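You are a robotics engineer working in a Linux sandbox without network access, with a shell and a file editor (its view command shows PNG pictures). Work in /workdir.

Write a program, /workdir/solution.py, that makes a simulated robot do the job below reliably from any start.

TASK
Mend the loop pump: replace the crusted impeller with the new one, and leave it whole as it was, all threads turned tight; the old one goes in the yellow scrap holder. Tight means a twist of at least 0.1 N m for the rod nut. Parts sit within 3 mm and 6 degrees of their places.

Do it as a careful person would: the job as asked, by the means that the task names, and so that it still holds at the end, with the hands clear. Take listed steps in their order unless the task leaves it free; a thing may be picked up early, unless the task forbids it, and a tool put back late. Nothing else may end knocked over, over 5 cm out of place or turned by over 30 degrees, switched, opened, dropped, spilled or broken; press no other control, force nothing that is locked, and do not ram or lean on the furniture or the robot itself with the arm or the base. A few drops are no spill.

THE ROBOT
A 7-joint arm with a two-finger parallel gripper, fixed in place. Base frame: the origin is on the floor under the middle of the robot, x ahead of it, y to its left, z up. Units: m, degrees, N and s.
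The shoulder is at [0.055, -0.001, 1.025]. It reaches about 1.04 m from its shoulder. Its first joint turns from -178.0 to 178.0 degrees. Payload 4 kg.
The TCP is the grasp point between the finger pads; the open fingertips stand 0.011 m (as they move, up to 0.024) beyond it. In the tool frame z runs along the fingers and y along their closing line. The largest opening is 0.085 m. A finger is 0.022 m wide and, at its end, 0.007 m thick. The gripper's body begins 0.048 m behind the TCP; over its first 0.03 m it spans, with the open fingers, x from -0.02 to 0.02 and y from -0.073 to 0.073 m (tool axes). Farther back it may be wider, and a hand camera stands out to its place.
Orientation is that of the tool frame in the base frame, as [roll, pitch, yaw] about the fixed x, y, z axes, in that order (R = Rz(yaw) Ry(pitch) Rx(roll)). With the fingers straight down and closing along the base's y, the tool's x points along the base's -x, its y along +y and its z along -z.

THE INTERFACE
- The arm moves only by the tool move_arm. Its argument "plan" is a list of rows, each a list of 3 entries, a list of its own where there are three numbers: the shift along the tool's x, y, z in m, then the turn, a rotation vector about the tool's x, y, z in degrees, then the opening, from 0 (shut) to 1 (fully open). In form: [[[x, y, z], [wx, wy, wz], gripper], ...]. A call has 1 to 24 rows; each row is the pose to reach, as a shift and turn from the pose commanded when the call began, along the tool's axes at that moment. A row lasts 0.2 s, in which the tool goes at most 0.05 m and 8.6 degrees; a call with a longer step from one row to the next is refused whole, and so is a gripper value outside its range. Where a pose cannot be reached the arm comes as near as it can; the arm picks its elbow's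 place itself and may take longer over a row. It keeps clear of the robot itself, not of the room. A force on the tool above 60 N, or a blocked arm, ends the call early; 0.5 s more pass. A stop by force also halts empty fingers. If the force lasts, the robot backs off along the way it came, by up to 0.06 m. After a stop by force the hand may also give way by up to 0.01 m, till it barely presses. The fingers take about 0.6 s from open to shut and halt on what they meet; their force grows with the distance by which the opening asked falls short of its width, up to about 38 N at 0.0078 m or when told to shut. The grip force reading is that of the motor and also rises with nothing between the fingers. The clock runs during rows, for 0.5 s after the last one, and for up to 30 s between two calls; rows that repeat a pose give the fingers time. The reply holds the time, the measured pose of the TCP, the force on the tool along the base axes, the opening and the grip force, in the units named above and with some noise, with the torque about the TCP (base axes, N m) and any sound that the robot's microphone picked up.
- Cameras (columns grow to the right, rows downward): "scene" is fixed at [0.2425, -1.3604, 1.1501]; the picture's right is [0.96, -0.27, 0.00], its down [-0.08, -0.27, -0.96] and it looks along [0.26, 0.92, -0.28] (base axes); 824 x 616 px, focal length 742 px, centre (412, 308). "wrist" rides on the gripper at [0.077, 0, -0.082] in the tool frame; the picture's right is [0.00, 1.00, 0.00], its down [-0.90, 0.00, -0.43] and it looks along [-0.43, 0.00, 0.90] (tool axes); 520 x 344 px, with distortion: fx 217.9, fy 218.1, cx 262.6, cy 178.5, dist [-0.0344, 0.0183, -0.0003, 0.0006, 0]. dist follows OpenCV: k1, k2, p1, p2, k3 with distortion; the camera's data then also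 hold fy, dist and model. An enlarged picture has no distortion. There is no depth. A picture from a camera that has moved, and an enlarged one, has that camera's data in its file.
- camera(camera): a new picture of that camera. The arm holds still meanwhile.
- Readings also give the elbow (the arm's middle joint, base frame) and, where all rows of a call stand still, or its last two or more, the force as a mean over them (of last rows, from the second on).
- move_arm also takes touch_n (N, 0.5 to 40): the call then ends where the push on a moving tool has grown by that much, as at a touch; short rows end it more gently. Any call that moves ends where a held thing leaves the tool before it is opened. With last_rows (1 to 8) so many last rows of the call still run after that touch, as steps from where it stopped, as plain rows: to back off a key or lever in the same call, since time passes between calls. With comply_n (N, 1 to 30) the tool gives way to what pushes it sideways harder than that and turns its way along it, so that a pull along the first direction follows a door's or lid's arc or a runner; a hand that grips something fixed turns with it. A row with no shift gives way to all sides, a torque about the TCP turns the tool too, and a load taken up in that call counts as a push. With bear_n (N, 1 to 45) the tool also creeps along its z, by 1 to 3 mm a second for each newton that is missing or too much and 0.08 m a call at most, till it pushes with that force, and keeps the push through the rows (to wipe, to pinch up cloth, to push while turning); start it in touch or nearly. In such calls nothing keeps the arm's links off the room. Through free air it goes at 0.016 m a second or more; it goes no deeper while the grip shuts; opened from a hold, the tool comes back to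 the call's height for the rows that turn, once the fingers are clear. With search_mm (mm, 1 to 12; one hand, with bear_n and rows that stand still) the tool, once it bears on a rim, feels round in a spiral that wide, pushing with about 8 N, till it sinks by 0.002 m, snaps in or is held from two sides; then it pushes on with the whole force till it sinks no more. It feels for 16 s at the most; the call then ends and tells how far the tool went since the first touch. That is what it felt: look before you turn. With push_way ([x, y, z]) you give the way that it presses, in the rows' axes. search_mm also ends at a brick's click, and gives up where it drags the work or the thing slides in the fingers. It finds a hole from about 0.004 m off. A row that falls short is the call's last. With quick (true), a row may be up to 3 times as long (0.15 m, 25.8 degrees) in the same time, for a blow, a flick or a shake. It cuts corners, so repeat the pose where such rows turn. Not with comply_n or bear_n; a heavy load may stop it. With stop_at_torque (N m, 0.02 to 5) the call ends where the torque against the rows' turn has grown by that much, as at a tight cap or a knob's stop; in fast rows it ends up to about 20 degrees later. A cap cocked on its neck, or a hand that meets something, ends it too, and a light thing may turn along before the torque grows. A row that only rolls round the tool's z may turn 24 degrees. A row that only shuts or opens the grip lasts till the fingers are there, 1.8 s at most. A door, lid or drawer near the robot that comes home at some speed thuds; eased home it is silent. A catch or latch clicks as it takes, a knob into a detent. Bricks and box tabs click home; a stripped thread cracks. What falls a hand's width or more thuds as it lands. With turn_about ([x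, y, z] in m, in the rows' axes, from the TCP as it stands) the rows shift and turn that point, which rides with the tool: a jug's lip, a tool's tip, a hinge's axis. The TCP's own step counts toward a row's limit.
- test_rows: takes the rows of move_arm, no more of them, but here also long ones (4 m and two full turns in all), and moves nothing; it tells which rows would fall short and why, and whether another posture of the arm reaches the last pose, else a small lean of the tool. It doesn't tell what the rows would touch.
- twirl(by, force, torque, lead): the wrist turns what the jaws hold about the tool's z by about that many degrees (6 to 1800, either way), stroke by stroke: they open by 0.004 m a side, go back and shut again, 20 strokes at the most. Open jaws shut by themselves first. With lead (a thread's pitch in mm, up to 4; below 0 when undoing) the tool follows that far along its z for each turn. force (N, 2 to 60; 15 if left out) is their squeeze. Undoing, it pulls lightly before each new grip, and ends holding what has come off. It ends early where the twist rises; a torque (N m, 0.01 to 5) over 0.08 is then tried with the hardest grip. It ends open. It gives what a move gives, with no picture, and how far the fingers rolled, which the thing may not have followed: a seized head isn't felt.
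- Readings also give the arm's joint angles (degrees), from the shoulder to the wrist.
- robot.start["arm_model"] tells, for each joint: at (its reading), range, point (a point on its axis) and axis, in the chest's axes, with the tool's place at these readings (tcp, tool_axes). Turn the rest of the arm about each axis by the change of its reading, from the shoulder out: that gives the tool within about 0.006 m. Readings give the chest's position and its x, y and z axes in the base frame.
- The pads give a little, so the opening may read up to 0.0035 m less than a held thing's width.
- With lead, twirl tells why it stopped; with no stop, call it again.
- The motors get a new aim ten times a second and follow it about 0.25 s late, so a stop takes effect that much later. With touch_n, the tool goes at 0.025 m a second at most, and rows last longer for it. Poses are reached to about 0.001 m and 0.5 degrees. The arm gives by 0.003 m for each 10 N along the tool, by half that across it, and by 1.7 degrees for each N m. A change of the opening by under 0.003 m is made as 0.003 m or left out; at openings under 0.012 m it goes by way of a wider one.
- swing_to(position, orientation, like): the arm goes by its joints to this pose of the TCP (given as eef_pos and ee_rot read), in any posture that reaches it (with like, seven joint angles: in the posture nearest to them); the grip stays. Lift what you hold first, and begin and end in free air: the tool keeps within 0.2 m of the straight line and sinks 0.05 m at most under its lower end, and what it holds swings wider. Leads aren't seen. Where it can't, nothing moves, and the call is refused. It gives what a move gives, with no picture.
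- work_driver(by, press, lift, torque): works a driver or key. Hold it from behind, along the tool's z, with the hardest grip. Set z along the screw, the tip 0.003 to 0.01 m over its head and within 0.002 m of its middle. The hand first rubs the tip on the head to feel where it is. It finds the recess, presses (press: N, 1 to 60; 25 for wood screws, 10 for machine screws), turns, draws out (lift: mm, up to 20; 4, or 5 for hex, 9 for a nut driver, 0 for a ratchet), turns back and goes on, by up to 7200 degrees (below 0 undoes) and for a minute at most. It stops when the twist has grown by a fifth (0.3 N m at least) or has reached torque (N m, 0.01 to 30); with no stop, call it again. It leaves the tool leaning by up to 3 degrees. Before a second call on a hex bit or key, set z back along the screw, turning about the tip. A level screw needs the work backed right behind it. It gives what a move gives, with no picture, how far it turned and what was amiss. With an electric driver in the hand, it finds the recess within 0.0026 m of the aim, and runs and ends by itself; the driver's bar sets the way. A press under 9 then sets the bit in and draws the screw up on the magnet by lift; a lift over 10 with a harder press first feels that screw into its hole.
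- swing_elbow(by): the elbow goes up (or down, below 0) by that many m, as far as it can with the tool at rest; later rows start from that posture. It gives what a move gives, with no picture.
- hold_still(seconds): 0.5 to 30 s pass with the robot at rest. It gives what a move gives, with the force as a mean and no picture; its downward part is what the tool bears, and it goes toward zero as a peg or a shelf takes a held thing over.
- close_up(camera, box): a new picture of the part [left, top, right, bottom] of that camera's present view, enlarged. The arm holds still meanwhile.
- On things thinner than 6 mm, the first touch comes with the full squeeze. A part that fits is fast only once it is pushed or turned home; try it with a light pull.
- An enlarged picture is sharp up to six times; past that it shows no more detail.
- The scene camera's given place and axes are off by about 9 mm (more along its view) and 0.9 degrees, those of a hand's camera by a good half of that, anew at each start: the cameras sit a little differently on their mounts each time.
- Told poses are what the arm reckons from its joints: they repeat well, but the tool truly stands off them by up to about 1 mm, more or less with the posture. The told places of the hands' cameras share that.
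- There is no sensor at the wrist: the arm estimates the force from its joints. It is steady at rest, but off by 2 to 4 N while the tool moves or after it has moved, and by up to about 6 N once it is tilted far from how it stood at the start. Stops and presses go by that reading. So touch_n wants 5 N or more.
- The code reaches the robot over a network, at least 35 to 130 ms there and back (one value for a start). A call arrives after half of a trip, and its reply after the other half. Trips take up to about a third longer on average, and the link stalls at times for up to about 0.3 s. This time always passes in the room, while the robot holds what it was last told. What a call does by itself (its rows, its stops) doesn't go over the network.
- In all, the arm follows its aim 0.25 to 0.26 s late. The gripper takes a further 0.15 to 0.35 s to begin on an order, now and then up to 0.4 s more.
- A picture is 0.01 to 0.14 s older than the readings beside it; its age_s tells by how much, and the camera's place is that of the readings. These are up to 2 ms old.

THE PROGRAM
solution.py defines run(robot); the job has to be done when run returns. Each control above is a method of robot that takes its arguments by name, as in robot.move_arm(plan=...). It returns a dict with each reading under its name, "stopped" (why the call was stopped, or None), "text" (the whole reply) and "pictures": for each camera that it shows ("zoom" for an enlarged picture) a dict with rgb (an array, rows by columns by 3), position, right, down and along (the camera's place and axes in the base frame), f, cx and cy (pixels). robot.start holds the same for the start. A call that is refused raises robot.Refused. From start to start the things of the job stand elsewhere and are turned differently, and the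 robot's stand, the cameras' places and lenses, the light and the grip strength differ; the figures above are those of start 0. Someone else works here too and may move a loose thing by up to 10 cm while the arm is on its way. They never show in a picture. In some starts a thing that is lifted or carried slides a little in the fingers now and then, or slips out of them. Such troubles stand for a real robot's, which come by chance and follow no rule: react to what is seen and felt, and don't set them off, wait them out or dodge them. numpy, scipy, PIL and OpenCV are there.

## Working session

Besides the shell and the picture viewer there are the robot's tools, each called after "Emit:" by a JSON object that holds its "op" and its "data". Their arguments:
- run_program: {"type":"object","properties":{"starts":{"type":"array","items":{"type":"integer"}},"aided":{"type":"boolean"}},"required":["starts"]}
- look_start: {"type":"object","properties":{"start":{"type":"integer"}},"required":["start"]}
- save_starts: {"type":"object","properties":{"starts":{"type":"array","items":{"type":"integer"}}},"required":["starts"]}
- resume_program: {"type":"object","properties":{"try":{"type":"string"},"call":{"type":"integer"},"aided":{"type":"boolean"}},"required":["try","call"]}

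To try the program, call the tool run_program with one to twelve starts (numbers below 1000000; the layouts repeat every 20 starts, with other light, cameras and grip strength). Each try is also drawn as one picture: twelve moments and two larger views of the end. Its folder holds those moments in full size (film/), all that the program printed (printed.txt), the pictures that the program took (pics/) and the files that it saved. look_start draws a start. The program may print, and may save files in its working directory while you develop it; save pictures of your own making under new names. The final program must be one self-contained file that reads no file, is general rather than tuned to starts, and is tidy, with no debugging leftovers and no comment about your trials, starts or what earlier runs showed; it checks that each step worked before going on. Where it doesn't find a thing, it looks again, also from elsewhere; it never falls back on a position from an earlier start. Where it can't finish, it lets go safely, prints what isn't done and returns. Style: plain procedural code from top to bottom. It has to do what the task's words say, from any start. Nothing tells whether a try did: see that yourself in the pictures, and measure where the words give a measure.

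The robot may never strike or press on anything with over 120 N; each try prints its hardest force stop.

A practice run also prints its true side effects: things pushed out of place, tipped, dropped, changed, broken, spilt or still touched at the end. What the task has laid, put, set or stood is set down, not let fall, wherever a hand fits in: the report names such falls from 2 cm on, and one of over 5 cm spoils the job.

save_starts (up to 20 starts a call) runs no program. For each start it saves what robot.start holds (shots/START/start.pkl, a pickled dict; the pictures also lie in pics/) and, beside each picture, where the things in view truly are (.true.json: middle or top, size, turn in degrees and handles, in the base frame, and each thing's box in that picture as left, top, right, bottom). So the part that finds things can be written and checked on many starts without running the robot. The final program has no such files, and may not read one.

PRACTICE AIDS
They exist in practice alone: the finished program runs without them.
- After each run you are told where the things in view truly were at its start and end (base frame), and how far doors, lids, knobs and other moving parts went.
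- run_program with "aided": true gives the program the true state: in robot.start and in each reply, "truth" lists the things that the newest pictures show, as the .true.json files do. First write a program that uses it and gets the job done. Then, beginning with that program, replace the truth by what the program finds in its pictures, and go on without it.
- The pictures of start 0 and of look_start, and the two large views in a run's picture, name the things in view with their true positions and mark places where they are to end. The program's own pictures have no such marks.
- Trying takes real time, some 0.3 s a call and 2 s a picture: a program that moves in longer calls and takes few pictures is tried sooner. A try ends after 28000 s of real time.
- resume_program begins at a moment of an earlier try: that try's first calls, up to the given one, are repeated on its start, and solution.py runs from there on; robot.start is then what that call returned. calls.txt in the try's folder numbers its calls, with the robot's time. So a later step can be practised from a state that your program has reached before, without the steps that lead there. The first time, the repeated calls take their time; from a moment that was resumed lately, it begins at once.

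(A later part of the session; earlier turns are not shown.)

```bash
cd /workdir && sed -n 1,420p src/e.py
```

```text
# ---------------------------------------------------------------------------------------------- looking before each step

def snap_past_held(points, margin=0.008):
    shot = snap(points, margin)
    if arm.held:
        blank_part(shot, arm.held.form, shot.tool @ arm.held.grip)
    return shot


def look_at_pump(post, level, gap=None):
    """Measure the pump from the pose post(), which depends on where the pump stands; follow it if it has been moved."""
    for _ in range(4):
        travel(post(), gap)
        shot = snap_past_held(np.concatenate([around(carried(pump.pose, z * UP), 0.05) for z in (0.05, ROD_TIP)]))
        pose, score = fit_standing(shot, pump_shape(), turned(pump.pose, (-6, -3, 0, 3, 6)), 0.014, True, level)
        log('  pump', show(pose), round(score, 2))
        if score > 0.5:
            moved, pump.pose = apart(origin(pose), origin(pump.pose)), pose
            if moved < 0.008:
                return
        else:
            seek_pump()
    raise Stuck('the pump was not found again')


def look_at_rod_tips():
    shot = snap_past_held(carried(pump.pose, TIPS.points), 0.004)
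    for _ in range(2):
        pump.pose = refine(shot, TIPS, pump.pose, np.array([1, 1, 0, 0, 0, 1.5]))
    log('  tips', show(pump.pose), round(likeness(shot, TIPS, pump.pose), 2))


def seek_pump():
    middle = carried(pump.pose, 0.1 * UP)
    travel(viewing(middle, azimuth(middle), 0.36, (0, 15)))
    shot = snap_past_held(around(middle, 0.17))
    pose, score = fit_standing(shot, pump_shape(), turned(pump.pose, range(-45, 46, 5)), 0.12, True)
    log('  seek pump', show(pose), round(score, 2))
    if score > 0.45:
        pump.pose = pose


def look_at_part(part):
    """Measure a part on the bench from over it, following it if it has been moved. Gives the way to grip it."""
    for attempt in range(6):
        if part.fallen and not part.lost:
            pose, score = examine(part, floor_under(part, part.pose))
            part.pose, part.lost = (pose, False) if score > 0.44 else (part.pose, True)
        if part.lost:
            seek_part(part)
        way = choose_grip(part)
        post, tilt = look_post(way.pose @ inverse(way.grip)), round(tilt_of(way.pose))
        close_by = apart(origin(post), origin(arm.aim)) < 0.025 and angle_between(post, arm.aim) < 10
        if not close_by:
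            travel(post, way.width + 2 * ROOM, descend=False)
        approach(post, way, way.width + 2 * ROOM)
        shot = snap(carried(way.pose, part.loose_form.points), 0.02)
        part.pose = way.pose
        pose, score = fit_resting([shot], part, floor_under(part, way.pose), 0.012 if part.fallen else 0.02, tilt, facing(way.pose))
        log('  part', part.name, tilt, 'turn', way.turn, 'way', round(yaw_and_lean(post)[0]), yaw_and_lean(post)[1].round(), round(way.room*1e3, 1), way.width, show(pose), round(score, 2))
        if score < (0.33 if part.fallen else 0.55):
            part.lost, part.fallen = True, part.fallen or attempt > 0
            continue
        part.pose = pose
        if apart(middle_of(part, pose), middle_of(part, way.pose)) < (0.012 if way.room > ENOUGH_ROOM else 0.005):
            return way
    raise Stuck(f'the {part.name} was not found')


def examine(part, point):
    """Look at a spot from two sides. Gives the pose in which the part would lie there, and how well both views bear that out."""
    standing, target = obstacles(part), point + part.height / 2 * UP
    column = np.array([(0.046, 0, bench.z + 0.176, *pump.pose[:2, 3])])
    posts = []
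    for turn, lean in [(turn, 0) for turn in range(-150, 151, 30)] + [(0, 25), (-30, 45), (30, 45)]:
        post = leaned_into_reach(viewing(target, azimuth(point) + turn, 0.38, (0, lean)))
        if clearance(post, FULL_GAP, standing) > 0.02 and tilt_of(post) > 125:
            lens = origin(post @ eye.mount)
            posts.append(SimpleNamespace(tool=post, lens=lens, hidden=hidden(lens, around(point, part.radius), column).mean()))
    if len(posts) < 2:
        return None, 0.0
    shots = []
    for post in max(itertools.combinations(posts, 2), key=lambda two: apart(two[0].lens, two[1].lens) - two[0].hidden - two[1].hidden):
        travel(post.tool, FULL_GAP)
        shots.append(snap(around(target, max(part.radius, part.height / 2) + 0.025)))
        blank_others(shots[-1], part)
    return fit_on_bench(shots, part, point)


def seek_part(part):
    """Find a lost part among the things that have changed on the bench, trying those of its size first."""
    spots, area = [], (2 * part.radius + 0.01) * (max(2 * part.radius, part.height) + 0.01)
    for post, before in bench.lookouts:
        swing(post)
        spots += changes(before, snap(), part)
    best, tried = (None, 0.44), []
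    for spot in sorted(spots, key=lambda patch: abs(math.log(patch.sides.prod() * patch.fill / area))):
        if best[1] < 0.54 and len(tried) < 9 and all(apart(spot.middle, point) > 0.02 for point in tried):
            tried.append(spot.middle)
            found = examine(part, np.append(spot.middle[:2], bench.z))
            log('  seek', spot.middle.round(3), found[0] is not None and show(found[0]), round(found[1], 2))
            best = max(best, found, key=lambda fit: fit[1])
    if best[0] is not None:
        part.pose, part.lost = best[0], False
    elif part.fallen and apart(origin(part.pose), origin(pump.pose)) < 0.09:
        log('  ON PUMP?')
        take_off_pump(part)
        part.lost = False
        park()
    else:
        part.fallen = True
        raise Again


def mislay(part, last_pose):
    """Note that a part has fallen from a pose and has to be looked for."""
    part.pose = upright((*last_pose[:2, 3], bench.z), facing(last_pose))
    part.on_pump, part.fallen, part.lost = False, True, True


def look_in_hand():
    """Measure how the held part sits in the fingers; it may have slid or swung between the pads."""
    part = arm.held
    shot = snap(carried(arm.tool @ part.grip, part.form.points), 0.01)
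    firm, loose = np.array([3, 3, 0, 0, 0, 3 * part.keyed]), np.array([3, 3, 2, 2, 2, 3 * part.keyed])
    pose = refine(shot, part.form, search([shot], part.form, turned(shot.tool @ part.grip, (-3, 0, 3) if part.keyed else (0,)), 0.004), firm)
    pinch = frame((0, 0, finger_tip(part.width) - 0.006))
    slid = [shot.tool @ pinch @ frame((0, 0, dz * MM), (0, swing, 0)) @ inverse(pinch) @ part.grip
            for dz in range(-4, 15, 3) for swing in range(-24, 25, 6)]
    other = max((refine(shot, part.form, guess, loose) for guess in (pose, search([shot], part.form, slid, 0.008))),
                key=lambda laying: likeness(shot, part.form, laying))
    log('  in hand', part.name, 'was', (origin(part.grip)*1e3).round(2), 'firm', (origin(inverse(shot.tool) @ pose)*1e3).round(2), round(likeness(shot, part.form, pose), 2), 'loose', (origin(inverse(shot.tool) @ other)*1e3).round(2), (shot.tool[:3, :3].T @ (other[:3, 2] - pose[:3, 2])*57.3).round(1)[:2], round(likeness(shot, part.form, other), 2))
    if likeness(shot, part.form, other) > likeness(shot, part.form, pose) + 0.06 \
            and (abs(other[2, 3] - pose[2, 3]) > 0.0015 or tilt_of(inverse(pose) @ other) > 2.5):
        pose = other
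        log('  SLID')
    part.grip = inverse(shot.tool) @ pose


def sits_square(part):
    """Whether the held part sits in the fingers as it should for fitting."""
    look_in_hand()
    return tilt_of(frame(turn=(180, 0, 0)) @ part.grip) < 2.5 and abs(part.grip[0, 3] - part.ahead) < 0.0015 \
        and abs(part.grip[2, 3] - part.grip_z) < 0.003


# ---------------------------------------------------------------------------------------------- taking and setting down

def reach_down(tool):
    """Lower the open fingers slowly to a pose. They must meet nothing; a touch counts if it is felt twice."""
    for _ in range(2):
        if not feel(tool) or np.linalg.norm(origin(arm.tool) - origin(tool)) < 0.002:
            return
        log('  met something', (arm.tool[2, 3] - tool[2, 3])*1e3)
        nudge(0.004)
    bench.failed.append(tool)
    raise Again


def approach(tool, way, gap):
    """Come to a pose on the way to a grip; feel the way there if room is short or the part has fallen."""
    if way.room > ENOUGH_ROOM and not way.strange:
        go(tool, gap=gap)
    else:
        jaws(gap)
        reach_down(tool)


def grasp(part, pose, width):
    """Shut the jaws on a part that is in this pose."""
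    arm.width = width
    jaws(0.0)
    if not -0.004 < arm.gap - width < 0.003:
        raise Again
    part.grip = inverse(arm.tool) @ pose
    part.grip[1, 3] -= middle_of(part, part.grip)[1]
    arm.held = part


def let_go():
    arm.held = None
    jaws(arm.width + ROOM)


def rise_clear():
    """Draw the empty hand straight up until it is over the pump's height."""
    go(raised(arm.aim, max(bench.z + 0.21 - arm.aim[2, 3], 0.01)), 0.015)


def between_rods():
    """The tool's yaw that puts the camera between two rods and winds the wrist least."""
    return min((yaw_of(pump.pose) + 60 + 120 * k for k in range(3)), key=lambda yaw: abs(wrist_angle(yaw, origin(pump.pose))))


def over_pump(part, yaw):
    """The pose over a seated part in which the fingers clear the pump."""
    tool = gripping(part, origin(seat_of(part)), yaw)
    return raised(tool, bench.z + 0.225 - tool[2, 3])


def grip_on_pump(part, yaw):
    """Look at the pump, then reach down and grip a seated part with the tool at the yaw()."""
    look_at_pump(lambda: over_pump(part, yaw()), min(part.seat[2] + part.grip_z, ROD_TIP), FULL_GAP)
    tool = gripping(part, origin(seat_of(part)), yaw())
    go(raised(tool, bench.z + 0.205 - tool[2, 3]), gap=part.width + ROOM * (1 + part.fallen))
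    reach_down(tool)
    grasp(part, seat_of(part), part.width)


def take_off_pump(part):
    grip_on_pump(part, between_rods)
    part.on_pump = False
    if feel(raised(arm.aim, part.entry + 0.003), 10):
        log('  lift met something')
    go(raised(arm.aim, bench.z + ROD_TIP + 0.012 - (arm.aim @ part.grip)[2, 3]), 0.015)


def pick_up(part):
    """Take a part off the bench in whatever way it can be had. Gives the tilt with which it can be set down again."""
    way = look_at_part(part)
    tool = part.pose @ inverse(way.grip)
    summit = carried(part.pose, part.form.points)[:, 2].max()
    approach(raised(tool, summit + 0.011 - carried(tool, finger_tip(way.width) * UP)[2]), way, way.width + ROOM)
    reach_down(tool)
    grasp(part, part.pose, way.width)
    part.fallen = tilt_of(part.pose) > 20
    go(raised(arm.aim, 0.015), 0.01)
    return round(tilt_of(part.pose)) - way.turn


def take_off_bench(part):
    """Take a part with the hand upright. If it has fallen over, or stands where the hand has to lean, put that right first."""
    for _ in range(7):
        tilt = pick_up(part)
        if not part.fallen and np.linalg.norm(yaw_and_lean(arm.aim)[1]) < 5:
            return
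        park(tilt)
    raise Stuck(f'the {part.name} cannot be stood up')


def set_down(pose):
    """Lower the held part until it rests in this pose, and let go."""
    part = arm.held
    travel(raised(pose, 0.018) @ inverse(part.grip))
    touched = feel(raised(pose, -0.008) @ inverse(part.grip), 5, 0.003)
    log('  down', touched, round(tilt_of(pose)), round(((arm.tool @ part.grip)[2, 3] - pose[2, 3])*1e3, 1), 'way', round(yaw_and_lean(arm.aim)[0]), yaw_and_lean(arm.aim)[1].round())
    yaw, lean = yaw_and_lean(arm.aim)
    part.pose, part.grip_yaw = pose, yaw - yaw_of(pose) if np.linalg.norm(lean) < 5 else None
    let_go()
    go(raised(arm.aim, part.height + 0.04 - part.grip_z), 0.015)


def park(tilt=0):
    set_down(choose_spot(arm.held, arm.aim @ arm.held.grip, arm.width, tilt))


def scrap():
    """Set the held part down in the middle of the scrap holder, and see that it stands there."""
    part, standing = arm.held, obstacles(arm.held)
    poses = [pose for pose in turned(upright(bench.holder), range(0, 360, 15))
             if abs(wrist_angle(yaw_and_lean(pose @ inverse(part.grip))[0], bench.holder)) < 150]
    set_down(max(poses, key=lambda pose: clearance(raised(pose, 0.06) @ inverse(part.grip), part.width + ROOM, standing)))
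    pose, score = examine(part, bench.holder)
    log('  scrap', pose is not None and show(pose), round(score, 2))
    if pose is not None and score < 0.44:
        raise Again


def shift_pump(goal):
    """Take the whole pump by its tube, ease its weight off the mat and slide it to a point a few cm away."""
    def yaw():
        way = goal - origin(pump.pose)
        return min((yaw_of(pump.pose) + 60 + 120 * k for k in range(3)), key=lambda angle: abs(heading(angle) @ way))
    grip_on_pump(pump.whole, yaw)
    slide = frame(goal - origin(pump.pose))
    go(raised(arm.aim, 0.012), 0.002, free=False)
    go(slide @ arm.aim, 0.003, free=False)
    go(raised(arm.aim, -0.012), 0.002, free=False)
    let_go()
    pump.pose = slide @ pump.pose
    rise_clear()


# ---------------------------------------------------------------------------------------------- fitting parts

def insert(part, yaw, rest=0.0):
    """Slide the held part on until it stands rest over its seat, with the tool at the yaw() where the part leaves that free."""
    def holding(height):
        pose = raised(seat_of(part), height)
        turn = wrap(yaw() - yaw_and_lean(pose @ inverse(part.grip))[0])
        if part.keyed:
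            turn = 120 * round(turn / 120) if abs(wrist_angle(yaw() - turn, origin(pose))) > 150 else 0
        return pose @ frame(turn=turn * UP) @ inverse(part.grip)

    def height():
        return (arm.tool @ part.grip)[2, 3] - seat_of(part)[2, 3]
    over_rods = ROD_TIP - part.seat[2]
    for _ in range(3):
        look_at_pump(lambda: holding(over_rods + 0.028), min(part.seat[2] + part.entry, ROD_TIP))
        if over_rods < 0.03:
            look_at_rod_tips()
        if not sits_square(part):
            break
        go(holding(over_rods + 0.006), 0.01)
        if over_rods > 0.03:
            if feel(holding(part.entry + 0.004)):
                log('  met something', show(arm.tool @ part.grip))
        error = inverse(seat_of(part)) @ arm.tool @ part.grip
        log('    off', (origin(error)*1e3).round(2), round(yaw_of(error), 1))
        touched = feel(holding(rest - 0.006), 5, 0.002)
        log('  inserted', part.name, touched, round(height()*1e3, 2), arm.force, (origin(inverse(seat_of(part)) @ arm.tool @ part.grip)*1e3).round(2)[:2])
        for _ in range(2):
            if rest + 0.001 < height() < part.entry + 0.002:
                feel_way_in()
                log('  SEARCHED', round(height()*1e3, 2), arm.force, (origin(inverse(seat_of(part)) @ arm.tool @ part.grip)*1e3).round(2)[:2])
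        if height() < rest + 0.001:
            part.on_pump, part.pose = True, None
            return
        go(raised(arm.aim, max(part.entry + 0.004 - height(), 0.002)), 0.003, free=False)
    park()
    raise Again


def feel_way_in():
    """The held part stands on a rim: feel round for the way in, pressing lightly."""
    start_from(arm.robot.move_arm(plan=[[[0, 0, 0], [0, 0, 0], 0.0]] * 3, bear_n=8, search_mm=2))


def install(part):
    take_off_bench(part)
    insert(part, between_rods)
    let_go()
    rise_clear()


# ---------------------------------------------------------------------------------------------- the nuts

STROKE = 320
THREAD = 0.005
LEAD = PITCH * STROKE / 360


def come_round_nut(nut, wound):
    """Bring the open jaws round a nut on its rod."""
    def yaw():
        return azimuth(origin(seat_of(nut))) + wound
    look_at_pump(lambda: over_pump(nut, yaw()), ROD_TIP, 0.06)
    tool = gripping(nut, origin(seat_of(nut)) + nut.rise * UP, yaw())
    go(raised(tool, 0.018), gap=nut.width + ROOM)
    reach_down(tool)


def grip_nut(nut, wound):
    """With the open jaws round a nut: wind the wrist, centre on the nut and shut. Gives the nut's height over its seat, as seen."""
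    if abs(wound - winding()) > 5:
        roll(wound - winding())
    guess = raised(seat_of(nut), nut.rise)
    shot = snap(carried(guess, NUT.points))
    pose, score = fit_standing(shot, NUT, [guess], 0.005)
    seen = refine(shot, NUT, pose, np.array([3, 3, 2, 0, 0, 0]))[2, 3] - seat_of(nut)[2, 3]
    log('  nut', show(pose)[0], round(score, 2), 'rise', round(nut.rise*1e3, 2), 'seen', round(seen*1e3, 2), 'moved', ((origin(pose) - origin(guess))*1e3).round(2)[:2])
    if score < 0.5:
        if not nut.caught:
            mislay(nut, guess)
        raise Again
    pump.pose = frame(origin(pose) - origin(guess)) @ pump.pose
    go(gripping(nut, origin(pose), yaw_of(arm.aim)))
    grasp(nut, pose, nut.width)
    return seen


def comes_away(nut):
    """Pull lightly on the held nut. If it follows, lift it off its rod; if not, ease off again."""
    start, before = arm.aim, arm.tool[2, 3]
    for pull, least in ((0.0025, 0.0007), (0.0045, 0.0027)):
        follow([raised(start, pull)], free=False)
        log('  pull', pull, round((arm.tool[2, 3] - before)*1e3, 2))
        if arm.tool[2, 3] - before < least:
            follow([start], free=False)
            return False
    nut.on_pump = nut.caught = False
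    nut.grip = inverse(arm.tool) @ upright(origin(arm.tool) - nut.grip_z * UP)
    go(raised(arm.aim, 0.013), 0.005)
    return True


def undo(nut):
    """Unscrew a nut and lift it off its rod."""
    come_round_nut(nut, -STROKE / 2)
    for _ in range(14):
        grip_nut(nut, -STROKE / 2)
        roll(STROKE, free=False)
        nut.rise = min(nut.rise + LEAD, THREAD)
        if nut.rise > 0.8 * THREAD and comes_away(nut):
            return
        let_go()
    raise Stuck('a rod nut does not come off')


def do_up(nut):
    """Set a nut on its rod, start it until a light pull shows that it has caught, and run it down."""
    if nut.on_pump:
        come_round_nut(nut, STROKE / 2)
    else:
        take_off_bench(nut)
    for _ in range(16):
        if not nut.on_pump:
            insert(nut, lambda: azimuth(origin(seat_of(nut))) + STROKE / 2, THREAD)
            nut.rise = THREAD - LEAD / 2
        if not arm.held:
            grip_nut(nut, STROKE / 2)
        if not nut.caught:
            nudge(-0.0008)
        free = roll(-STROKE, free=False, **({'stop_at_torque': 0.4} if nut.caught else {}))
        log('  stroke', free, arm.twist)
        nut.rise = max(nut.rise - LEAD, 0.0)
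        if not nut.caught and nut.rise < THREAD - 2 * LEAD:
            if comes_away(nut):
                continue
```

```bash
cd /workdir && sed -n 421,900p src/e.py; cat dev/mk.sh dev/x8.py
```

```text
            nut.caught = True
        let_go()
        if nut.rise == 0:
            return rise_clear()
    raise Stuck('a rod nut does not catch its thread')


def tighten(nut):
    """Turn a nut until it is down and the twist has been reached twice. Weak fingers that slip first are asked for less."""
    come_round_nut(nut, 70)
    reached = 0
    for torque in (0.2,) * 4 + (0.15,) * 6:
        height = grip_nut(nut, 70)
        arm.held = None
        reply = arm.robot.twirl(by=200, torque=torque, lead=PITCH / MM, force=40)
        start_from(reply)
        let_go()
        log('  twirl', reply['stopped'], reply.get('fingers rolled'))
        reached += 'torque asked' in str(reply['stopped'])
        if reached >= 2 and height < 0.0015:
            return rise_clear()
    raise Stuck('a rod nut does not come tight')


# ---------------------------------------------------------------------------------------------- the job

def prepare(robot):
    arm.robot, arm.opening, arm.width, arm.held = robot, FULL_GAP, FULL_GAP - ROOM, None
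    start_from(robot.start)
    picture = robot.start['pictures']['wrist']
    eye.mount, eye.fix = inverse(arm.tool) @ camera_frame(picture), np.eye(4)
    eye.f, eye.centre, eye.size = picture['f'], np.array([picture['cx'], picture['cy']]), np.array(picture['rgb'].shape[1::-1])
    bench.z, bench.failed = BENCH_HEIGHT, []
    list_parts()


def get_bearings():
    overview, holder_view = survey()
    calibrate()
    map_bench(overview)
    bench.holder = find_holder(holder_view) - 0.016 * UP
    log('  holder', bench.holder.round(4))
    pump.new.pose[2, 3] = bench.z + 0.004


def make_ready():
    """Draw the pump a little nearer if its far nut is at the end of the arm's reach, and plan where its parts will stand."""
    too_far = max(apart(origin(seat_of(nut)), SHOULDER) for nut in pump.nuts) - 0.672
    if too_far > 0.004:
        pump.way_back = too_far * heading(azimuth(origin(pump.pose)))
        shift_pump(origin(pump.pose) - pump.way_back)
    keep_places()
    remember_bench()


def bring_near(part):
    park(pick_up(part))


def remove(part):
    if not part.on_pump:
        take_off_bench(part)
    elif part.form is NUT:
        undo(part)
    else:
        take_off_pump(part)
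    if part is pump.old:
        scrap()
    else:
        park()


def finish():
    """Put the pump back where it stood, look it over and draw the hand away."""
    if pump.way_back is not None:
        shift_pump(origin(pump.pose) + pump.way_back)
        pump.way_back = None
    look_at_pump(lambda: over_pump(pump.top, between_rods()), ROD_TIP, FULL_GAP)
    go(raised(arm.aim, 0.08))


def persist(step, *args):
    """Do a step, and again from its start if the part is missed or gets away."""
    for _ in range(6):
        log('STEP', step.__name__, [getattr(a, 'name', a) for a in args])
        try:
            return step(*args)
        except Again:
            dropped, arm.held = arm.held, None
            log('  AGAIN', dropped is not None)
            jaws(max(arm.opening, arm.width + ROOM))
            if dropped and not dropped.on_pump:
                mislay(dropped, arm.tool @ dropped.grip)
            rise_clear()
    raise Stuck('six tries at it came to nothing')


def let_go_safely():
    """Put down what the hand holds, on a free spot or else right where it is, and draw the hand clear."""
    with contextlib.suppress(Stuck, Again, arm.robot.Refused):
        if arm.held and not arm.held.on_pump:
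            park()
    with contextlib.suppress(Again):
        if arm.held:
            feel(raised(arm.aim, bench.z - arm.aim[2, 3]))
    if arm.held:
        let_go()
    rise_clear()


def run(robot):
    prepare(robot)
    steps = [('find the things', get_bearings), ('make ready', make_ready), ('fetch the new impeller', bring_near, pump.new)]
    steps += [(f'take off the {part.name}', remove, part) for part in (*pump.nuts, pump.top, pump.tube, pump.cover, pump.old)]
    steps += [(f'fit the {part.name}', install, part) for part in (pump.new, pump.cover, pump.tube, pump.top)]
    steps += [(f'run down the {nut.name}', do_up, nut) for nut in pump.nuts[::-1]]
    steps += [(f'tighten the {nut.name}', tighten, nut) for nut in pump.nuts[::-1]]
    steps += [('look the pump over in its place', finish)]
    for done, (_, *step) in enumerate(steps):
        try:
            persist(*step)
        except (Stuck, robot.Refused) as trouble:
            log('GAVE UP Stuck:', _tb.format_exc()[-600:])
            print(f'Stopped: {trouble}. Not done:', '; '.join(name for name, *_ in steps[done:]))
            let_go_safely()
            return
    print('The new impeller is in, the pump is whole and tight, and the old impeller is in the scrap holder.')
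#!/bin/bash
cd /workdir; bash dev/build.sh "src/a.py src/b.py src/c.py src/d.py src/e.py $EXTRA" $1 $2

import random
_travel, _take_off_pump, _prepare = travel, take_off_pump, prepare
SAB = SimpleNamespace(done=set())
def prepare(robot):
    _prepare(robot)
    SAB.rng = random.Random(int(robot.start['pictures']['scene']['position'][0] * 1e4))
def chance(part, phase, p):
    key = (id(part), phase)
    if key in SAB.done or part is pump.whole: return False
    SAB.done.add(key)
    return SAB.rng.random() < p
def slip(step):
    part, arm.held = arm.held, None
    follow([frame(step * k) @ arm.aim for k in (1, 2, 3, 4)], gap=arm.width + 0.012)
    arm.held = part
    log('  DROPPED', part.name, origin(arm.tool).round(3))
    raise Again
def take_off_pump(part):
    if part.fallen or part is pump.top or not chance(part, 'lift', P_LIFT): return _take_off_pump(part)
    grip_on_pump(part, between_rods)
    part.on_pump = False
    feel(raised(arm.aim, part.entry + 0.003), 10)
    go(raised(arm.aim, SAB.rng.uniform(0.0, 0.03)), 0.015)
    slip(0.01 * UP)
def travel(goal, gap=None, descend=True):
    part, rng = arm.held, SAB.rng
    if part and not part.fallen:
        high = arm.aim[2, 3] > bench.z + 0.15
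        if high and pump.old.on_pump and chance(part, 'off', P_OFF):
            way = (origin(goal) - origin(arm.aim)) * (1, 1, 0)
            _travel(frame(way * rng.uniform(0.0, 0.7)) @ arm.aim)
            slip(0.015 * way / max(np.linalg.norm(way), 0.01))
        if not high and not pump.old.on_pump and chance(part, 'back', P_BACK):
            way = (origin(goal) - origin(arm.aim)) * (1, 1, 0)
            _travel(frame(way * rng.uniform(0.0, 0.7)) @ arm.aim, descend=False)
            slip(0.015 * way / max(np.linalg.norm(way), 0.01))
        if not high and not pump.old.on_pump and chance(part, ('on', pump.old.on_pump), P_ON):
            go(raised(arm.aim, rng.uniform(0.04, 0.08)))
            tool = arm.aim @ frame(turn=(0, rng.uniform(10, 40), 0))
            if comfortable(tool) and clearance(tool, arm.width + ROOM, obstacles(part)) > 0.01: go(tool)
            slip(0.01 * UP)
    return _travel(goal, gap, descend)
P_LIFT, P_OFF, P_BACK, P_ON = 0.15, 0.15, 0.25, 0.3
```

```bash
cd /workdir && cat dev/dr.py dev/st.sh dev/l.sh dev/lg.sh dev/off.py dev/ov.py dev/ed.py; ls; ls runs 2>/dev/null | tail -30; python3 dev/dr.py 023
```

```text
# one line per drop: what was found, against the truth; usage: dr.py prefix
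import sys, glob, re
for d in sorted(glob.glob(f'/workdir/runs/{sys.argv[1]}*')):
    print('==', d.split('/')[-1]); cur = ''; n = 0; name = None; truth = False
    for l in open(d + '/log.txt'):
        w = l.split()
        if not w: continue
        if l[0] == '#':
            n = w[0]
            if 'left the tool' in l: cur += ' REALSLIP'
            if 'passed its limit' in l: cur += ' FORCE'
            if 'out of reach' in l: cur += ' short'
        elif w[0] == 'DROPPED':
            if cur: print(cur)
            name = ' '.join(w[1:3]); cur = f'  {n} {w[1][:4]}-{w[2][:4]}'; truth = True
        elif w[0] == 'T' and truth and ' '.join(w[1:3]) == name:
            z = float(w[5].strip('],'))
            if name != 'rod nut' or abs(z - 0.907) > 0.001: cur += f" T(z{(z-0.74)*1e3:.0f},t{w[9]})"; truth = False
        elif w[0] == 'seek': cur += f' s{w[-1]}'
        elif w[0] == 'part' and cur and name:
            m = re.search(r'(\d+) turn (\d+) way \S+ \[(.*?)\] (\S+)', l)
            cur += f" [{m[1]}-{m[2]} l{m[3].split()[1].strip('.')} r{float(m[4]):.0f} {w[-1]}]"
        elif w[0] in ('AGAIN', 'met', 'ON', 'SLID', 'SEARCHED'):
            if w[0] != 'AGAIN' or '[' in cur or ' s' in cur or not cur: cur += f' {w[0]}' + (n if w[0] == 'AGAIN' else '')
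        elif w[0] in ('inserted',) and cur: print(cur, 'OK'); cur = ''; name = None
        elif w[0] == 'STEP' and cur and ('[' in cur) and not cur.endswith(('met', str(prev))): print(cur, '.'); cur = ''; name = None
        elif 'Stuck:' in l or 'Error' in l: cur += ' ' + l.strip()[-70:]
        if w[0] == 'AGAIN': prev = n
    print(cur, 'end', n)
#!/bin/bash
# summary of notable events; usage: st.sh prefix [width lines]
for d in /workdir/runs/$1*; do r=$(basename $d); echo "== $r grip $(grep -o ' g 0.018[0-9]* [0-9.]*' $d/log.txt | head -1)"; bash /workdir/dev/l.sh $r 0 99999 400 | awk '/STEP/{step=$2" "$3" "$4} /AGAIN|SLID|SEARCHED|Stuck:|Error|met some|seek |REFUSED|out of reach|heard|down False|TURN|FOUND|ON PUMP/{ if ($0 ~ /^#/) {n=$1; sub(/.*\[./,""); print "  " n, $0} else print "  " step, "|", $0}' | cut -c1-${2:-150} | head -${3:-14}; done
#!/bin/bash
# program's own log lines; usage: l.sh run [from to] [width]
awk -v a=${2:-0} -v b=${3:-99999} '/^#/{n=substr($1,2)+0} n>=a&&n<=b{ if ($0 !~ /^#/ && $0 !~ /^      T/) print n $0; else if ($0 ~ /^#.*(stopped|heard|reach|REFUSED)/ && $0 !~ /changed by as much/) print }' /workdir/runs/$1/log.txt | sed -e 's/array(//g; s/np.float64//g; s/  */ /g; s/\([0-9]\.[0-9][0-9][0-9][0-9]\)[0-9]*/\1/g; s/\[ /[/g' | cut -c1-${4:-170}
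#!/bin/bash
# usage: lg.sh run from to
awk -v a=$2 -v b=$3 '/^#/{n=substr($1,2)+0} n>=a&&n<=b' /workdir/runs/$1/log.txt | sed -e "s/the force on the tool changed by as much as was asked; the commanded pose now lies on the/touch;/; s/{'camera': //; s/, 'box.*//; s/move_ //; s/'fingers rolled: /roll /" | cut -c1-${4:-200}
import pickle, cv2, numpy as np
def load_rec(run):
    out = []
    with open(f'/workdir/runs/{run}/rec.pkl', 'rb') as f:
        while True:
            try: out.append(pickle.load(f))
            except EOFError: return out
def pic_of(item, name=None):
    ps = item[2]['pictures']
    p = ps[name] if name else list(ps.values())[0]
    return dict(p, rgb=cv2.imdecode(p['rgb'], 1))
def mosaic(ims, cols, out='/workdir/pics/m.png', w=None, labels=None):
    ims = [cv2.cvtColor(i, cv2.COLOR_GRAY2RGB) if i.ndim == 2 else i for i in ims]
    if w: ims = [cv2.resize(i, (w, int(i.shape[0]*w/i.shape[1])), interpolation=cv2.INTER_AREA if w < i.shape[1] else cv2.INTER_CUBIC) for i in ims]
    H = max(i.shape[0] for i in ims); W = max(i.shape[1] for i in ims)
    M = np.zeros((H*((len(ims)+cols-1)//cols), W*cols, 3), np.uint8)
    for k, i in enumerate(ims):
        y, x = H*(k//cols), W*(k%cols)
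        M[y:y+i.shape[0], x:x+i.shape[1]] = np.clip(i, 0, 255)
        if labels: cv2.putText(M, str(labels[k]), (x+3, y+13), 0, 0.42, (255,0,255), 1)
    cv2.imwrite(out, M[..., ::-1])
if __name__ == '__main__':
    import sys
    rec = load_rec(sys.argv[1]); ns = [int(a) for a in sys.argv[4:]]
    mosaic([pic_of(rec[n])['rgb'] for n in ns], int(sys.argv[2]), w=int(sys.argv[3]), labels=ns)
import sys; sys.path.insert(0, '/workdir/dev')
from off import *
import time, re
def log(*a): pass
for _f in 'abcd': exec(open(f'/workdir/src/{_f}.py').read())
def show(p): return np.round(origin(p)*1e3, 2), round(yaw_of(p), 1), np.round(p[:2, 2]*57.3, 1)
np.set_printoptions(suppress=True)
def begin_off(rec, run=None):
    s = rec[0][2]
    tool = frame(s['eef_pos']); tool[:3,:3] = Rotation.from_euler('xyz', s['ee_rot'], degrees=True).as_matrix()
    picture = s['pictures']['wrist']
    eye.mount = inverse(tool) @ camera_frame(picture); eye.fix = np.eye(4)
    eye.f, eye.centre, eye.size = picture['f'], np.array([picture['cx'], picture['cy']]), np.array([520, 344])
    list_parts(); bench.z = 0.74; arm.held = None
    if run:
        line = [l for l in open(f'/workdir/runs/{run}/log.txt') if 'calibrated' in l][0]
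        v = [float(x) for x in re.findall(r'-?\d+\.\d*', line)]
        eye.fix = frame(np.array(v[:3])*MM, v[5:8]); pump.pose = upright(np.array(v[8:11])*MM, v[11]); bench.z = pump.pose[2, 3]
def opened(run):
    rec = load_rec(run); begin_off(rec, run); return rec
def shot_at(rec, n):
    k = max(i for i in range(n) if isinstance(rec[i][2], dict) and 'finger_gap' in rec[i][2]); r = rec[k][2]
    arm.tool = frame(r['eef_pos']); arm.gap = r['finger_gap']
    return hand_shot(pic_of(rec[n]))
def truth_at(rec, n):
    T = {}
    for t in rec[n][2].get('truth', []): T.setdefault(t['name'], []).append(t)
    return T
def overlay(s, items, k=2, crop=None):
    im = s.rgb.copy(); im[s.free == 0] = im[s.free == 0]*0.6 + np.array([60, 0, 60])
    im = cv2.resize(im, None, fx=k, fy=k, interpolation=cv2.INTER_CUBIC)
    for form, pose in items:
        for u in outline(s, form, inverse(viewpoint(s)) @ pose)[1]:
            if abs(u).max() < 3000: cv2.circle(im, tuple(np.round(((u + 0.5)*k - 0.5)*8).astype(int)), 7, (255, 0, 0), -1, cv2.LINE_AA, 3)
    if crop:
        c = ((pixels_of(s, carried(items[0][1], items[0][0].points)).mean(0))*k).astype(int)
        x = int(np.clip(c[0] - crop//2, 0, im.shape[1] - crop)); y = int(np.clip(c[1] - crop//2, 0, im.shape[0] - crop))
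        im = im[y:y+crop, x:x+crop]
    return im
def sub(f, a, b):
    f = '/workdir/src/' + f + '.py'
    s = open(f).read(); assert s.count(a) == 1, (f, a, s.count(a)); open(f, 'w').write(s.replace(a, b))
def func(f, name, new):
    import re
    p = '/workdir/src/' + f + '.py'; s = open(p).read()
    m = re.search(r'^def ' + name + r'\(.*?(?=\n\n\n|\n*\Z)', s, re.S | re.M); assert m, name
    open(p, 'w').write(s[:m.start()] + new.strip('\n') + s[m.end():])
__pycache__
dev
pics
runs
shots
solution.py
src
src_v16
src_v19
start0
019_start4
019_start6
019_start8
019_start9
020_start0
020_start22
020_start23
020_start3
020_start30
020_start31
020_start32
020_start33
020_start34
020_start35
020_start36
020_start7
021_start31
021_start32
022_start22
022_start32
023_start1
023_start10
023_start11
023_start14
023_start19
023_start2
023_start4
023_start5
023_start8
023_start9
== 023_start1
  #351 pump-cove T(z16,t0) s0.85 [0-0 l0 r21 0.81] OK
  #441 rod-nut T(z8,t0) s0.25 s0.26 s0.58 [0-0 l-0 r44 0.53] OK
  #556 rod-nut T(z9,t90) s0.26 s0.61 [90-0 l0 r14 0.65] [90-90 l-35 r7 0.69] [0-0 l0 r15 0.54] OK
 end #882
== 023_start10
  #293 rese-top T(z12,t0) s0.77 [0-0 l-0 r12 0.74] .
  #360 pump-cove T(z22,t11) s0.55 [180-90 l50 r8 0.71] [90-90 l-40 r24 0.84] [0-0 l0 r23 0.76] .
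  #504 pump-cove T(z16,t0) s0.86 [0-0 l-0 r26 0.78] OK
 SEARCHED OK
  #663 rod-nut T(z8,t0) s0.64 [0-0 l-0 r21 0.66] OK
 end #935
== 023_start11
  #417 rod-nut T(z9,t90) s0.16 s0.61 [90-90 l-40 r18 0.68] [0-0 l-0 r8 0.6] OK
  #553 rod-nut T(z-685,t90) s0.24 s0.24 s0.43 s0.16 ON AGAIN#603 s0.1 s0.17 s0.2 s0.26 s0.44 s0.3 [57-57 l-5 r-7 0.24] s0.24 s0.26 s0.35 s0.22 s0.13 AGAIN#721 s0.23 s0.24 s0.2 s0.19 AGAIN#765 s0.19 s0.23 s0.2 s0.24 AGAIN#810 s0.24 s0.21 s0.43 s0.14 AGAIN#854 GAVE UP Stuck: Traceback (most recent call last): <run_path>.Stuck: six tries at it came to nothing end #857
== 023_start14
  #317 rese-tube T(z120,t9) s0.18 s0.19 s0.3 s0.29 s0.21 s0.1 s0.18 s0.13 s0.13 ON met met AGAIN#407 s0.16 s0.15 s0.29 s0.28 s0.24 s0.09 s0.12 s0.12 s0.15 ON met met AGAIN#499 s0.62 [90-0 l20 r-15 0.62] [90-0 l-0 r14 0.72] [90-90 l-35 r7 0.47] [0-0 l0 r74 0.64] .
  #724 rese-top T(z12,t0) s0.76 [0-0 l0 r14 0.75] OK
 SEARCHED
  #777 rod-nut T(z8,t0) s0.64 [0-0 l-0 r22 0.5] OK
  #880 rod-nut T(z9,t90) s0.6 [90-0 l20 r-15 0.71] [90-90 l-40 r15 0.68] [0-0 l-0 r15 0.59] OK
 end #1157
== 023_start19
  #299 rese-tube T(z116,t0) s0.34 s0.19 s0.26 s0.33 s0.33 s0.28 s0.15 s0.22 s0.33 ON [0-0 l0 r16 0.71] .
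  #438 crus-impe T(z65,t0) s0.3 s0.58 [90-0 l20 r54 0.31] s0.26 s0.18 s0.61 [90-0 l20 r53 0.33] [90-0 l20 r51 0.34] AGAIN#532 [90-0 l20 r53 0.32] s0.18 s0.39 s0.6 [90-0 l20 r54 0.29] s0.38 s0.58 [90-0 l20 r54 0.31] s0.22 s0.27 s0.61 [90-0 l20 r54 0.3] s0.6 [90-0 l20 r54 0.31] s0.15 s0.42 s0.61 [90-0 l20 r55 0.29] GAVE UP Stuck: Traceback (most recent call last): <run_path>.Stuck: the crusted impeller was not found end #726
== 023_start2
  #308 crus-impe T(z65,t0) s0.18 s0.41 s0.22 s0.17 s0.15 s0.14 s0.19 s0.25 s0.19 ON [0-0 l-0 r18 0.75]
  #418 crus-impe T(z10,t0) s0.77 [0-0 l0 r12 0.78] .
  #475 new-impe T(z10,t0) s0.16 s0.83 [0-0 l0 r29 0.82] REALSLIP AGAIN#516 s0.16 s0.73 [90-0 l0 r11 0.71] [90-90 l50 r8 0.72] [0-0 l-0 r15 0.79] OK
  #632 pump-cove T(z16,t0) s0.73 [0-0 l0 r6 0.73]
  #667 pump-cove T(z16,t0) s0.78 [0-0 l0 r7 0.7] OK
  #758 rod-nut T(z-731,t90) s0.27 s0.19 s0.19 ON AGAIN#800 s0.18 s0.21 s0.19 ON AGAIN#842 s0.23 s0.27 s0.27 ON AGAIN#885 s0.17 s0.26 s0.27 s0.13 ON AGAIN#936 s0.21 s0.17 s0.27 ON AGAIN#979 GAVE UP Stuck: Traceback (most recent call last): <run_path>.Stuck: six tries at it came to nothing end #982
== 023_start4
  #268 rod-nut T(z8,t0) s0.34 s0.6 [0-0 l0 r20 0.63] .
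  #339 rese-tube T(z116,t0) s0.13 s0.27 s0.2 s0.11 s0.24 s0.15 s0.1 s0.14 ON [0-0 l0 r22 0.64] .
  #513 pump-cove T(z16,t0) s0.85 [0-0 l0 r33 0.81] OK
  #671 rod-nut T(z-732,t180) s0.21 s0.19 s0.23 ON AGAIN#713 s0.25 s0.22 s0.22 s0.16 s0.23 ON AGAIN#770 s0.26 s0.23 s0.14 s0.37 s0.24 ON AGAIN#828 s0.19 s0.38 s0.23 s0.16 ON AGAIN#877 s0.24 s0.26 s0.24 s0.14 s0.28 ON AGAIN#934 GAVE UP Stuck: Traceback (most recent call last): <run_path>.Stuck: six tries at it came to nothing end #937
== 023_start5
  #196 rod-nut T(z9,t90) s0.64 [90-0 l-0 r43 0.7] [90-90 l-35 r9 0.2] s0.27 s0.61 [90-0 l0 r19 0.68] [90-90 l-35 r10 0.72] [0-0 l-0 r17 0.59] .
  #476 crus-impe T(z65,t0) s0.19 s0.21 s0.22 s0.24 s0.21 s0.49 s0.18 s0.29 s0.25 [90-0 l-40 r-8 0.13] s0.33 s0.26 s0.2 s0.23 s0.2 s0.33 s0.53 s0.17 s0.29 [90-0 l-40 r-5 0.14] s0.17 s0.27 s0.24 s0.21 s0.25 s0.17 s0.29 s0.51 s0.27 [90-0 l-40 r-5 0.14] s0.2 s0.17 s0.25 s0.21 s0.28 s0.28 s0.51 s0.25 s0.17 [90-0 l-40 r-7 0.12] s0.39 s0.25 s0.28 s0.24 s0.2 s0.43 s0.54 s0.18 s0.28 [90-0 l-40 r-7 0.14] s0.19 s0.26 s0.31 s0.2 s0.23 s0.31 s0.53 s0.18 s0.29 [90-0 l-40 r-5 0.1] GAVE UP Stuck: Traceback (most recent call last): <run_path>.Stuck: the crusted impeller was not found end #991
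== 023_start8
  #196 rod-nut T(z-685,t90) s0.15 s0.27 s0.18 s0.32 s0.1 AGAIN#248 s0.16 s0.26 s0.19 s0.18 s0.1 AGAIN#300 s0.23 s0.25 s0.19 s0.32 s0.1 AGAIN#352 s0.23 s0.27 s0.17 s0.16 s0.08 AGAIN#404 s0.32 s0.28 s0.14 s0.16 s0.11 AGAIN#456 GAVE UP Stuck: Traceback (most recent call last): <run_path>.Stuck: six tries at it came to nothing end #459
== 023_start9
  #318 crus-impe T(z65,t0) s0.21 s0.49 s0.17 s0.18 s0.34 s0.21 s0.38 s0.27 s0.19 [90-0 l40 r60 0.46] AGAIN#408 [90-0 l40 r60 0.46] AGAIN#427 s0.29 s0.16 s0.51 s0.15 s0.25 s0.22 s0.38 s0.2 s0.25 [90-0 l40 r60 0.48] AGAIN#526 s0.39 s0.25 s0.47 s0.17 s0.35 s0.2 s0.37 s0.2 s0.16 [90-0 l40 r60 0.45] [90-0 l40 r60 0.46] AGAIN#639 [90-0 l40 r60 0.48] AGAIN#658 GAVE UP Stuck: Traceback (most recent call last): <run_path>.Stuck: six tries at it came to nothing end #661
```

```bash
cd /workdir && for r in 5 9 19; do echo == $r; grep -m1 calibrated runs/023_start$r/log.txt | cut -c1-220; grep -m1 ' bench' runs/023_start$r/log.txt; grep -m1 ' holder' runs/023_start$r/log.txt; bash dev/l.sh 023_start$r 300 560 200 | grep -E 'seek|DROPPED' | awk '{ if ($NF+0 > 0.44 || /DROPPED/) print }' | head -4; done; for r in 2 4 8 11; do echo == $r;  grep -m1 calibrated runs/023_start$r/log.txt | cut -c1-220; grep -m1 ' bench' runs/023_start$r/log.txt; grep -A6 'DROPPED rod' runs/023_start$r/log.txt | grep -E 'DROPPED|T rod' | cut -c1-140; done
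```

```text
== 5
  calibrated (array([ 0.78, -1.39,  7.46]), -0.0, 0.3) [ 0.28 -0.07 -0.03] (array([ 506.88, -503.22,  740.48]), 35.8, 0.0)
  bench [ 0.58  -0.462  0.74 ] [0.257 0.862] 1280 123
  holder [ 0.7329 -0.1826  0.7445]
476 DROPPED crusted impeller [0.48 -0.476 0.9 ]
534 seek [0.43 -0.518 0.75 ] ([435.45, -509.77, 760.48]), 36.1, 90.0) 0.49
== 9
  calibrated (array([3.05, 1.01, 1.  ]), -0.2, 0.4) [-0.29  0.32 -0.18] (array([ 516.88, -449.91,  739.34]), 29.4, 0.0)
  bench [ 0.48  -0.512  0.739] [-0.     0.685] 1464 111
  holder [ 0.6312 -0.2324  0.7433]
318 DROPPED crusted impeller [0.514 -0.448 0.892]
346 seek [0.528 -0.799 0.749] ([512.19, -765. , 759.34]), -60.9, 90.0) 0.49
470 seek [0.53 -0.803 0.749] ([518.65, -764.53, 759.34]), -59.8, 90.0) 0.51
== 19
  calibrated (array([2.04, 2.3 , 4.46]), -0.3, 0.5) [ 0.51 -0.01 -0.35] (array([ 529.7 , -497.82,  739.8 ]), 12.9, 0.0)
  bench [ 0.433 -0.465  0.74 ] [0.022 0.65 ] 1460 129
  holder [ 0.5838 -0.1833  0.7438]
438 DROPPED crusted impeller [0.503 -0.47 0.888]
467 seek [0.447 -0.695 0.75 ] ([434.15, -666.34, 759.8 ]), -61.5, 90.0) 0.58
508 seek [0.445 -0.698 0.75 ] ([439. , -664.1, 759.8]), -61.6, 90.0) 0.61
== 2
  calibrated (array([ 1.9 , -5.46, -6.86]), -0.2, 0.3) [-0.2  -0.18 -0.19] (array([ 344.59, -431.71,  740.18]), 52.5, 0.0)
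  bench [ 0.428 -0.515  0.74 ] [0.159 0.681] 1307 143
  DROPPED rod nut [ 0.341 -0.509  0.957]
== 4
  calibrated (array([ 4.25, -4.19,  1.69]), 0.0, 0.2) [-0.16  0.18  0.04] (array([ 497.86, -424.17,  739.81]), 23.8, 0.0)
  bench [ 0.48  -0.415  0.74 ] [0.    0.685] 1476 113
  DROPPED rod nut [ 0.378 -0.547  0.949]
  DROPPED rod nut [ 0.45  -0.401  0.956]
== 8
  calibrated (array([ 0.62, -2.14, -2.28]), -0.6, 0.2) [-0.05 -0.14 -0.57] (array([ 446.18, -548.81,  739.74]), 28.3, 0.0)
  bench [ 0.53  -0.517  0.74 ] [-0.02   0.729] 1463 112
  DROPPED rod nut [ 0.4   -0.323  0.948]
== 11
  calibrated (array([-2.02, -1.61, -6.29]), -0.2, 0.2) [ 0.13  0.14 -0.19] (array([ 421.25, -290.17,  740.06]), 69.4, 0.0)
  bench [ 0.48  -0.365  0.74 ] [-0.016  0.682] 1475 108
  DROPPED rod nut [ 0.456 -0.337  0.956]
  DROPPED rod nut [ 0.404 -0.314  0.958]
```

View /workdir/start0/pics/000_scene.png

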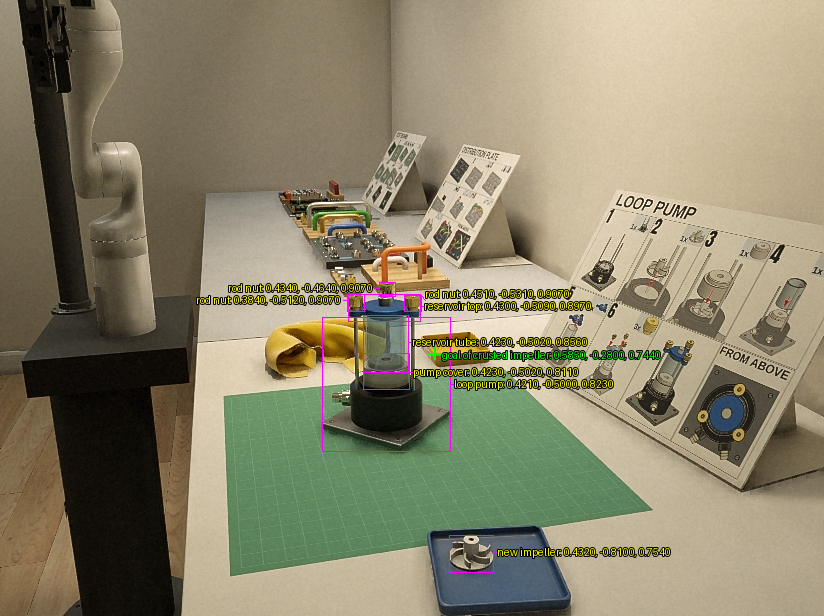

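```bash
cd /workdir && for f in runs/*/log.txt; do awk -v f=$f '/STEP/{s=$0} /left the tool/{print f, s, substr($0,1,150)}' $f; done | cut -c1-230 | sed 's/runs\///; s/\/log.txt//' | head -30; cat dev/d19.py dev/t22.py; grep -n "grip_yaw\|bench.failed\|\.lost\|\.fallen" src/*.py | wc -l
```

```text
007_start1  #106 move_ t352.2 0.3944 -0.5785 0.9616 | -179.9 0.0 -67.8 F -0.8 0.0 1.0 Mz 0.16 g 0.0 16.4 j7 2.5  ['stopped in row 6: the held thing left the tool;
007_start1  #129 move_ t375.0 0.4579 -0.5674 0.9914 | -179.7 -2.3 -68.3 F -0.9 0.6 1.6 Mz 0.1 g 0.0 14.6 j7 -11.4  ['out of reach, approached as far as the arm ca
007_start1  #152 move_ t398.4 0.48 -0.5454 0.9408 | -179.8 0.4 -67.9 F -0.5 0.8 1.8 Mz 0.08 g 0.0 14.8 j7 -9.0  ['stops so far: 2, the hardest at 96 N', 'stopped 
007_start7  #34 move_ t122.3 0.3241 -0.3785 0.9557 | -179.8 0.1 -39.1 F -2.8 0.4 1.7 Mz 0.2 g 0.0 26.3 j7 9.8  ['heard: thud', 'stopped in row 5: the held thing l
007_start7  #175 move_ t422.9 0.5858 -0.0764 0.9617 | 179.9 -0.3 12.2 F -3.0 -1.6 -0.4 Mz 0.19 g 0.0 27.0 j7 20.5  ['stops so far: 3, the hardest at 86 N', 'stopp
013_start0 STEP remove rod nut #264 move_ t493.5 0.3442 -0.5208 0.9578 | -179.8 -0.2 -3.8 F -0.3 -1.4 0.3 Mz -0.21 g 0.0 30.8 j7 45.4  ['heard: thud', 'stopped in row 14: the held t
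014_start5  #40 move_ t61.2 0.4838 -0.4772 0.9372 | 179.8 0.2 41.6 F 0.3 -1.4 1.4 Mz 0.19 g 0.0 15.5 j7 89.3  ['stopped in row 12: the held thing left the tool; t
016_start22 STEP bring_near ['new impeller'] #40 move_ t60.9 0.4464 -0.7413 0.9361 | -179.9 -28.1 -62.4 F 1.1 -0.8 -0.8 Mz 0.22 g 0.0 16.1 j7 3.9  ['stopped in row 5: the held thing left the tool
016_start22 STEP do_up ['rod nut'] #427 move_ t743.5 0.3598 -0.5503 0.9381 | 179.9 0.0 -58.1 F 0.7 0.8 -1.9 Mz 0.05 g 0.0 16.8 j7 2.5  ['stopped in row 5: the held thing left the tool; 
018_start3 STEP one ['rod nut'] #221 move_ t391.4 0.4372 -0.4366 0.9571 | -179.7 -0.2 48.5 F 0.8 0.6 -0.6 Mz -0.02 g 0.0 31.0 j7 85.1  ['heard: thud', 'stopped in row 8: the held thi
020_start32 STEP remove ['rod nut'] #252 move_ t497.1 0.2866 -0.4818 0.9475 | -179.8 0.0 95.2 F 2.7 -0.2 -0.1 Mz 0.06 g 0.0 36.5 j7 139.0  ['stopped in row 4: the held thing left the too
023_start2 STEP install ['new impeller'] #516 move_ t960.8 0.353 -0.5913 0.9185 | 179.9 -0.1 -63.7 F 0.3 0.8 0.0 Mz -0.05 g 0.0 18.8 j7 1.3  ['stopped in row 4: the held thing left the tool; 
from ov import *
import glob, os
NAMES = dict(new='new impeller', crusted='crusted impeller', rod='rod nut', pump='pump cover')
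def exams(prefix='019'):
    for d in sorted(glob.glob(f'/workdir/runs/{prefix}_*')):
        run = os.path.basename(d); ups = []; name = None; out = []; T = {}; pp = None
        for l in open(d + '/log.txt'):
            w = l.split()
            if not w: continue
            if l[0] == '#' and w[1] == 'close_up': ups.append(int(w[0][1:]))
            elif w[0] == 'STEP' and "['" in l: name = l.split("'")[1]
            elif l.startswith('  pump ('): v = [float(x) for x in re.findall(r'-?\d+\.\d*', l)]; pp = v[:4]
            elif w[0] == 'seek' and w[1] != 'pump':
                v = [float(x) for x in re.findall(r'-?\d+\.\d*', l)]
                out.append(dict(name=name, point=np.array(v[:3]), ups=ups[-2:], old=v[-1], oldtilt=v[-2], pump=pp))
        yield run, out
def part_named(name): return [p for p in pump.parts if p.name == name][0]
def setup(rec, c):
    """loose parts placed by the truth of the last few pictures"""
    if c['pump']: pump.pose = upright(np.array(c['pump'][:3])*MM, c['pump'][3])
    part = part_named(c['name']); part.fallen = part.lost = True; part.on_pump = False; part.pose = upright((0.5, 0, 0.74))
    return part
from d19 import *
import sys
for run, cs in list(exams())[int(sys.argv[1])::2]:
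    rec = opened(run); seen = []; neg = []
    for c in cs:
        key = (c['name'], tuple((c['point'][:2]*50).round()))
        list_parts(); part = setup(rec, c)
        T = truth_at(rec, c['ups'][1])
        near = [t for t in T.get(c['name'], []) if apart(t['centre'], c['point']) < 0.028 and t['centre'][2] < 0.79]
        if seen.count(key) >= (2 if near else 1): continue
        seen.append(key)
        shots = [shot_at(rec, n) for n in c['ups']]
        for s in shots:
            blank(s, np.concatenate([around(carried(pump.pose, z * UP), 0.048) for z in (0.03, 0.176)]))
        t0 = time.time(); pose, score = fit_on_bench(shots, part, c['point']); dt = time.time() - t0
        if near:
            t = near[0]
            print(run[9:], c['ups'][1], c['name'][:9], 'T', t['tilt'], '->', round(tilt_of(pose)), 'err', round(apart(middle_of(part, pose), t['centre'])*1e3), 'floor', round((floor_under(part, pose)[2]-bench.z)*1e3), 'face', round(facing(pose)), f"{score:.2f} (old {c['old']}) {dt:.0f}s", flush=True)
        else: neg.append(f"{c['name'][-3:]}{score:.2f}")
    print(run[9:], 'neg', *neg, flush=True)
25
```

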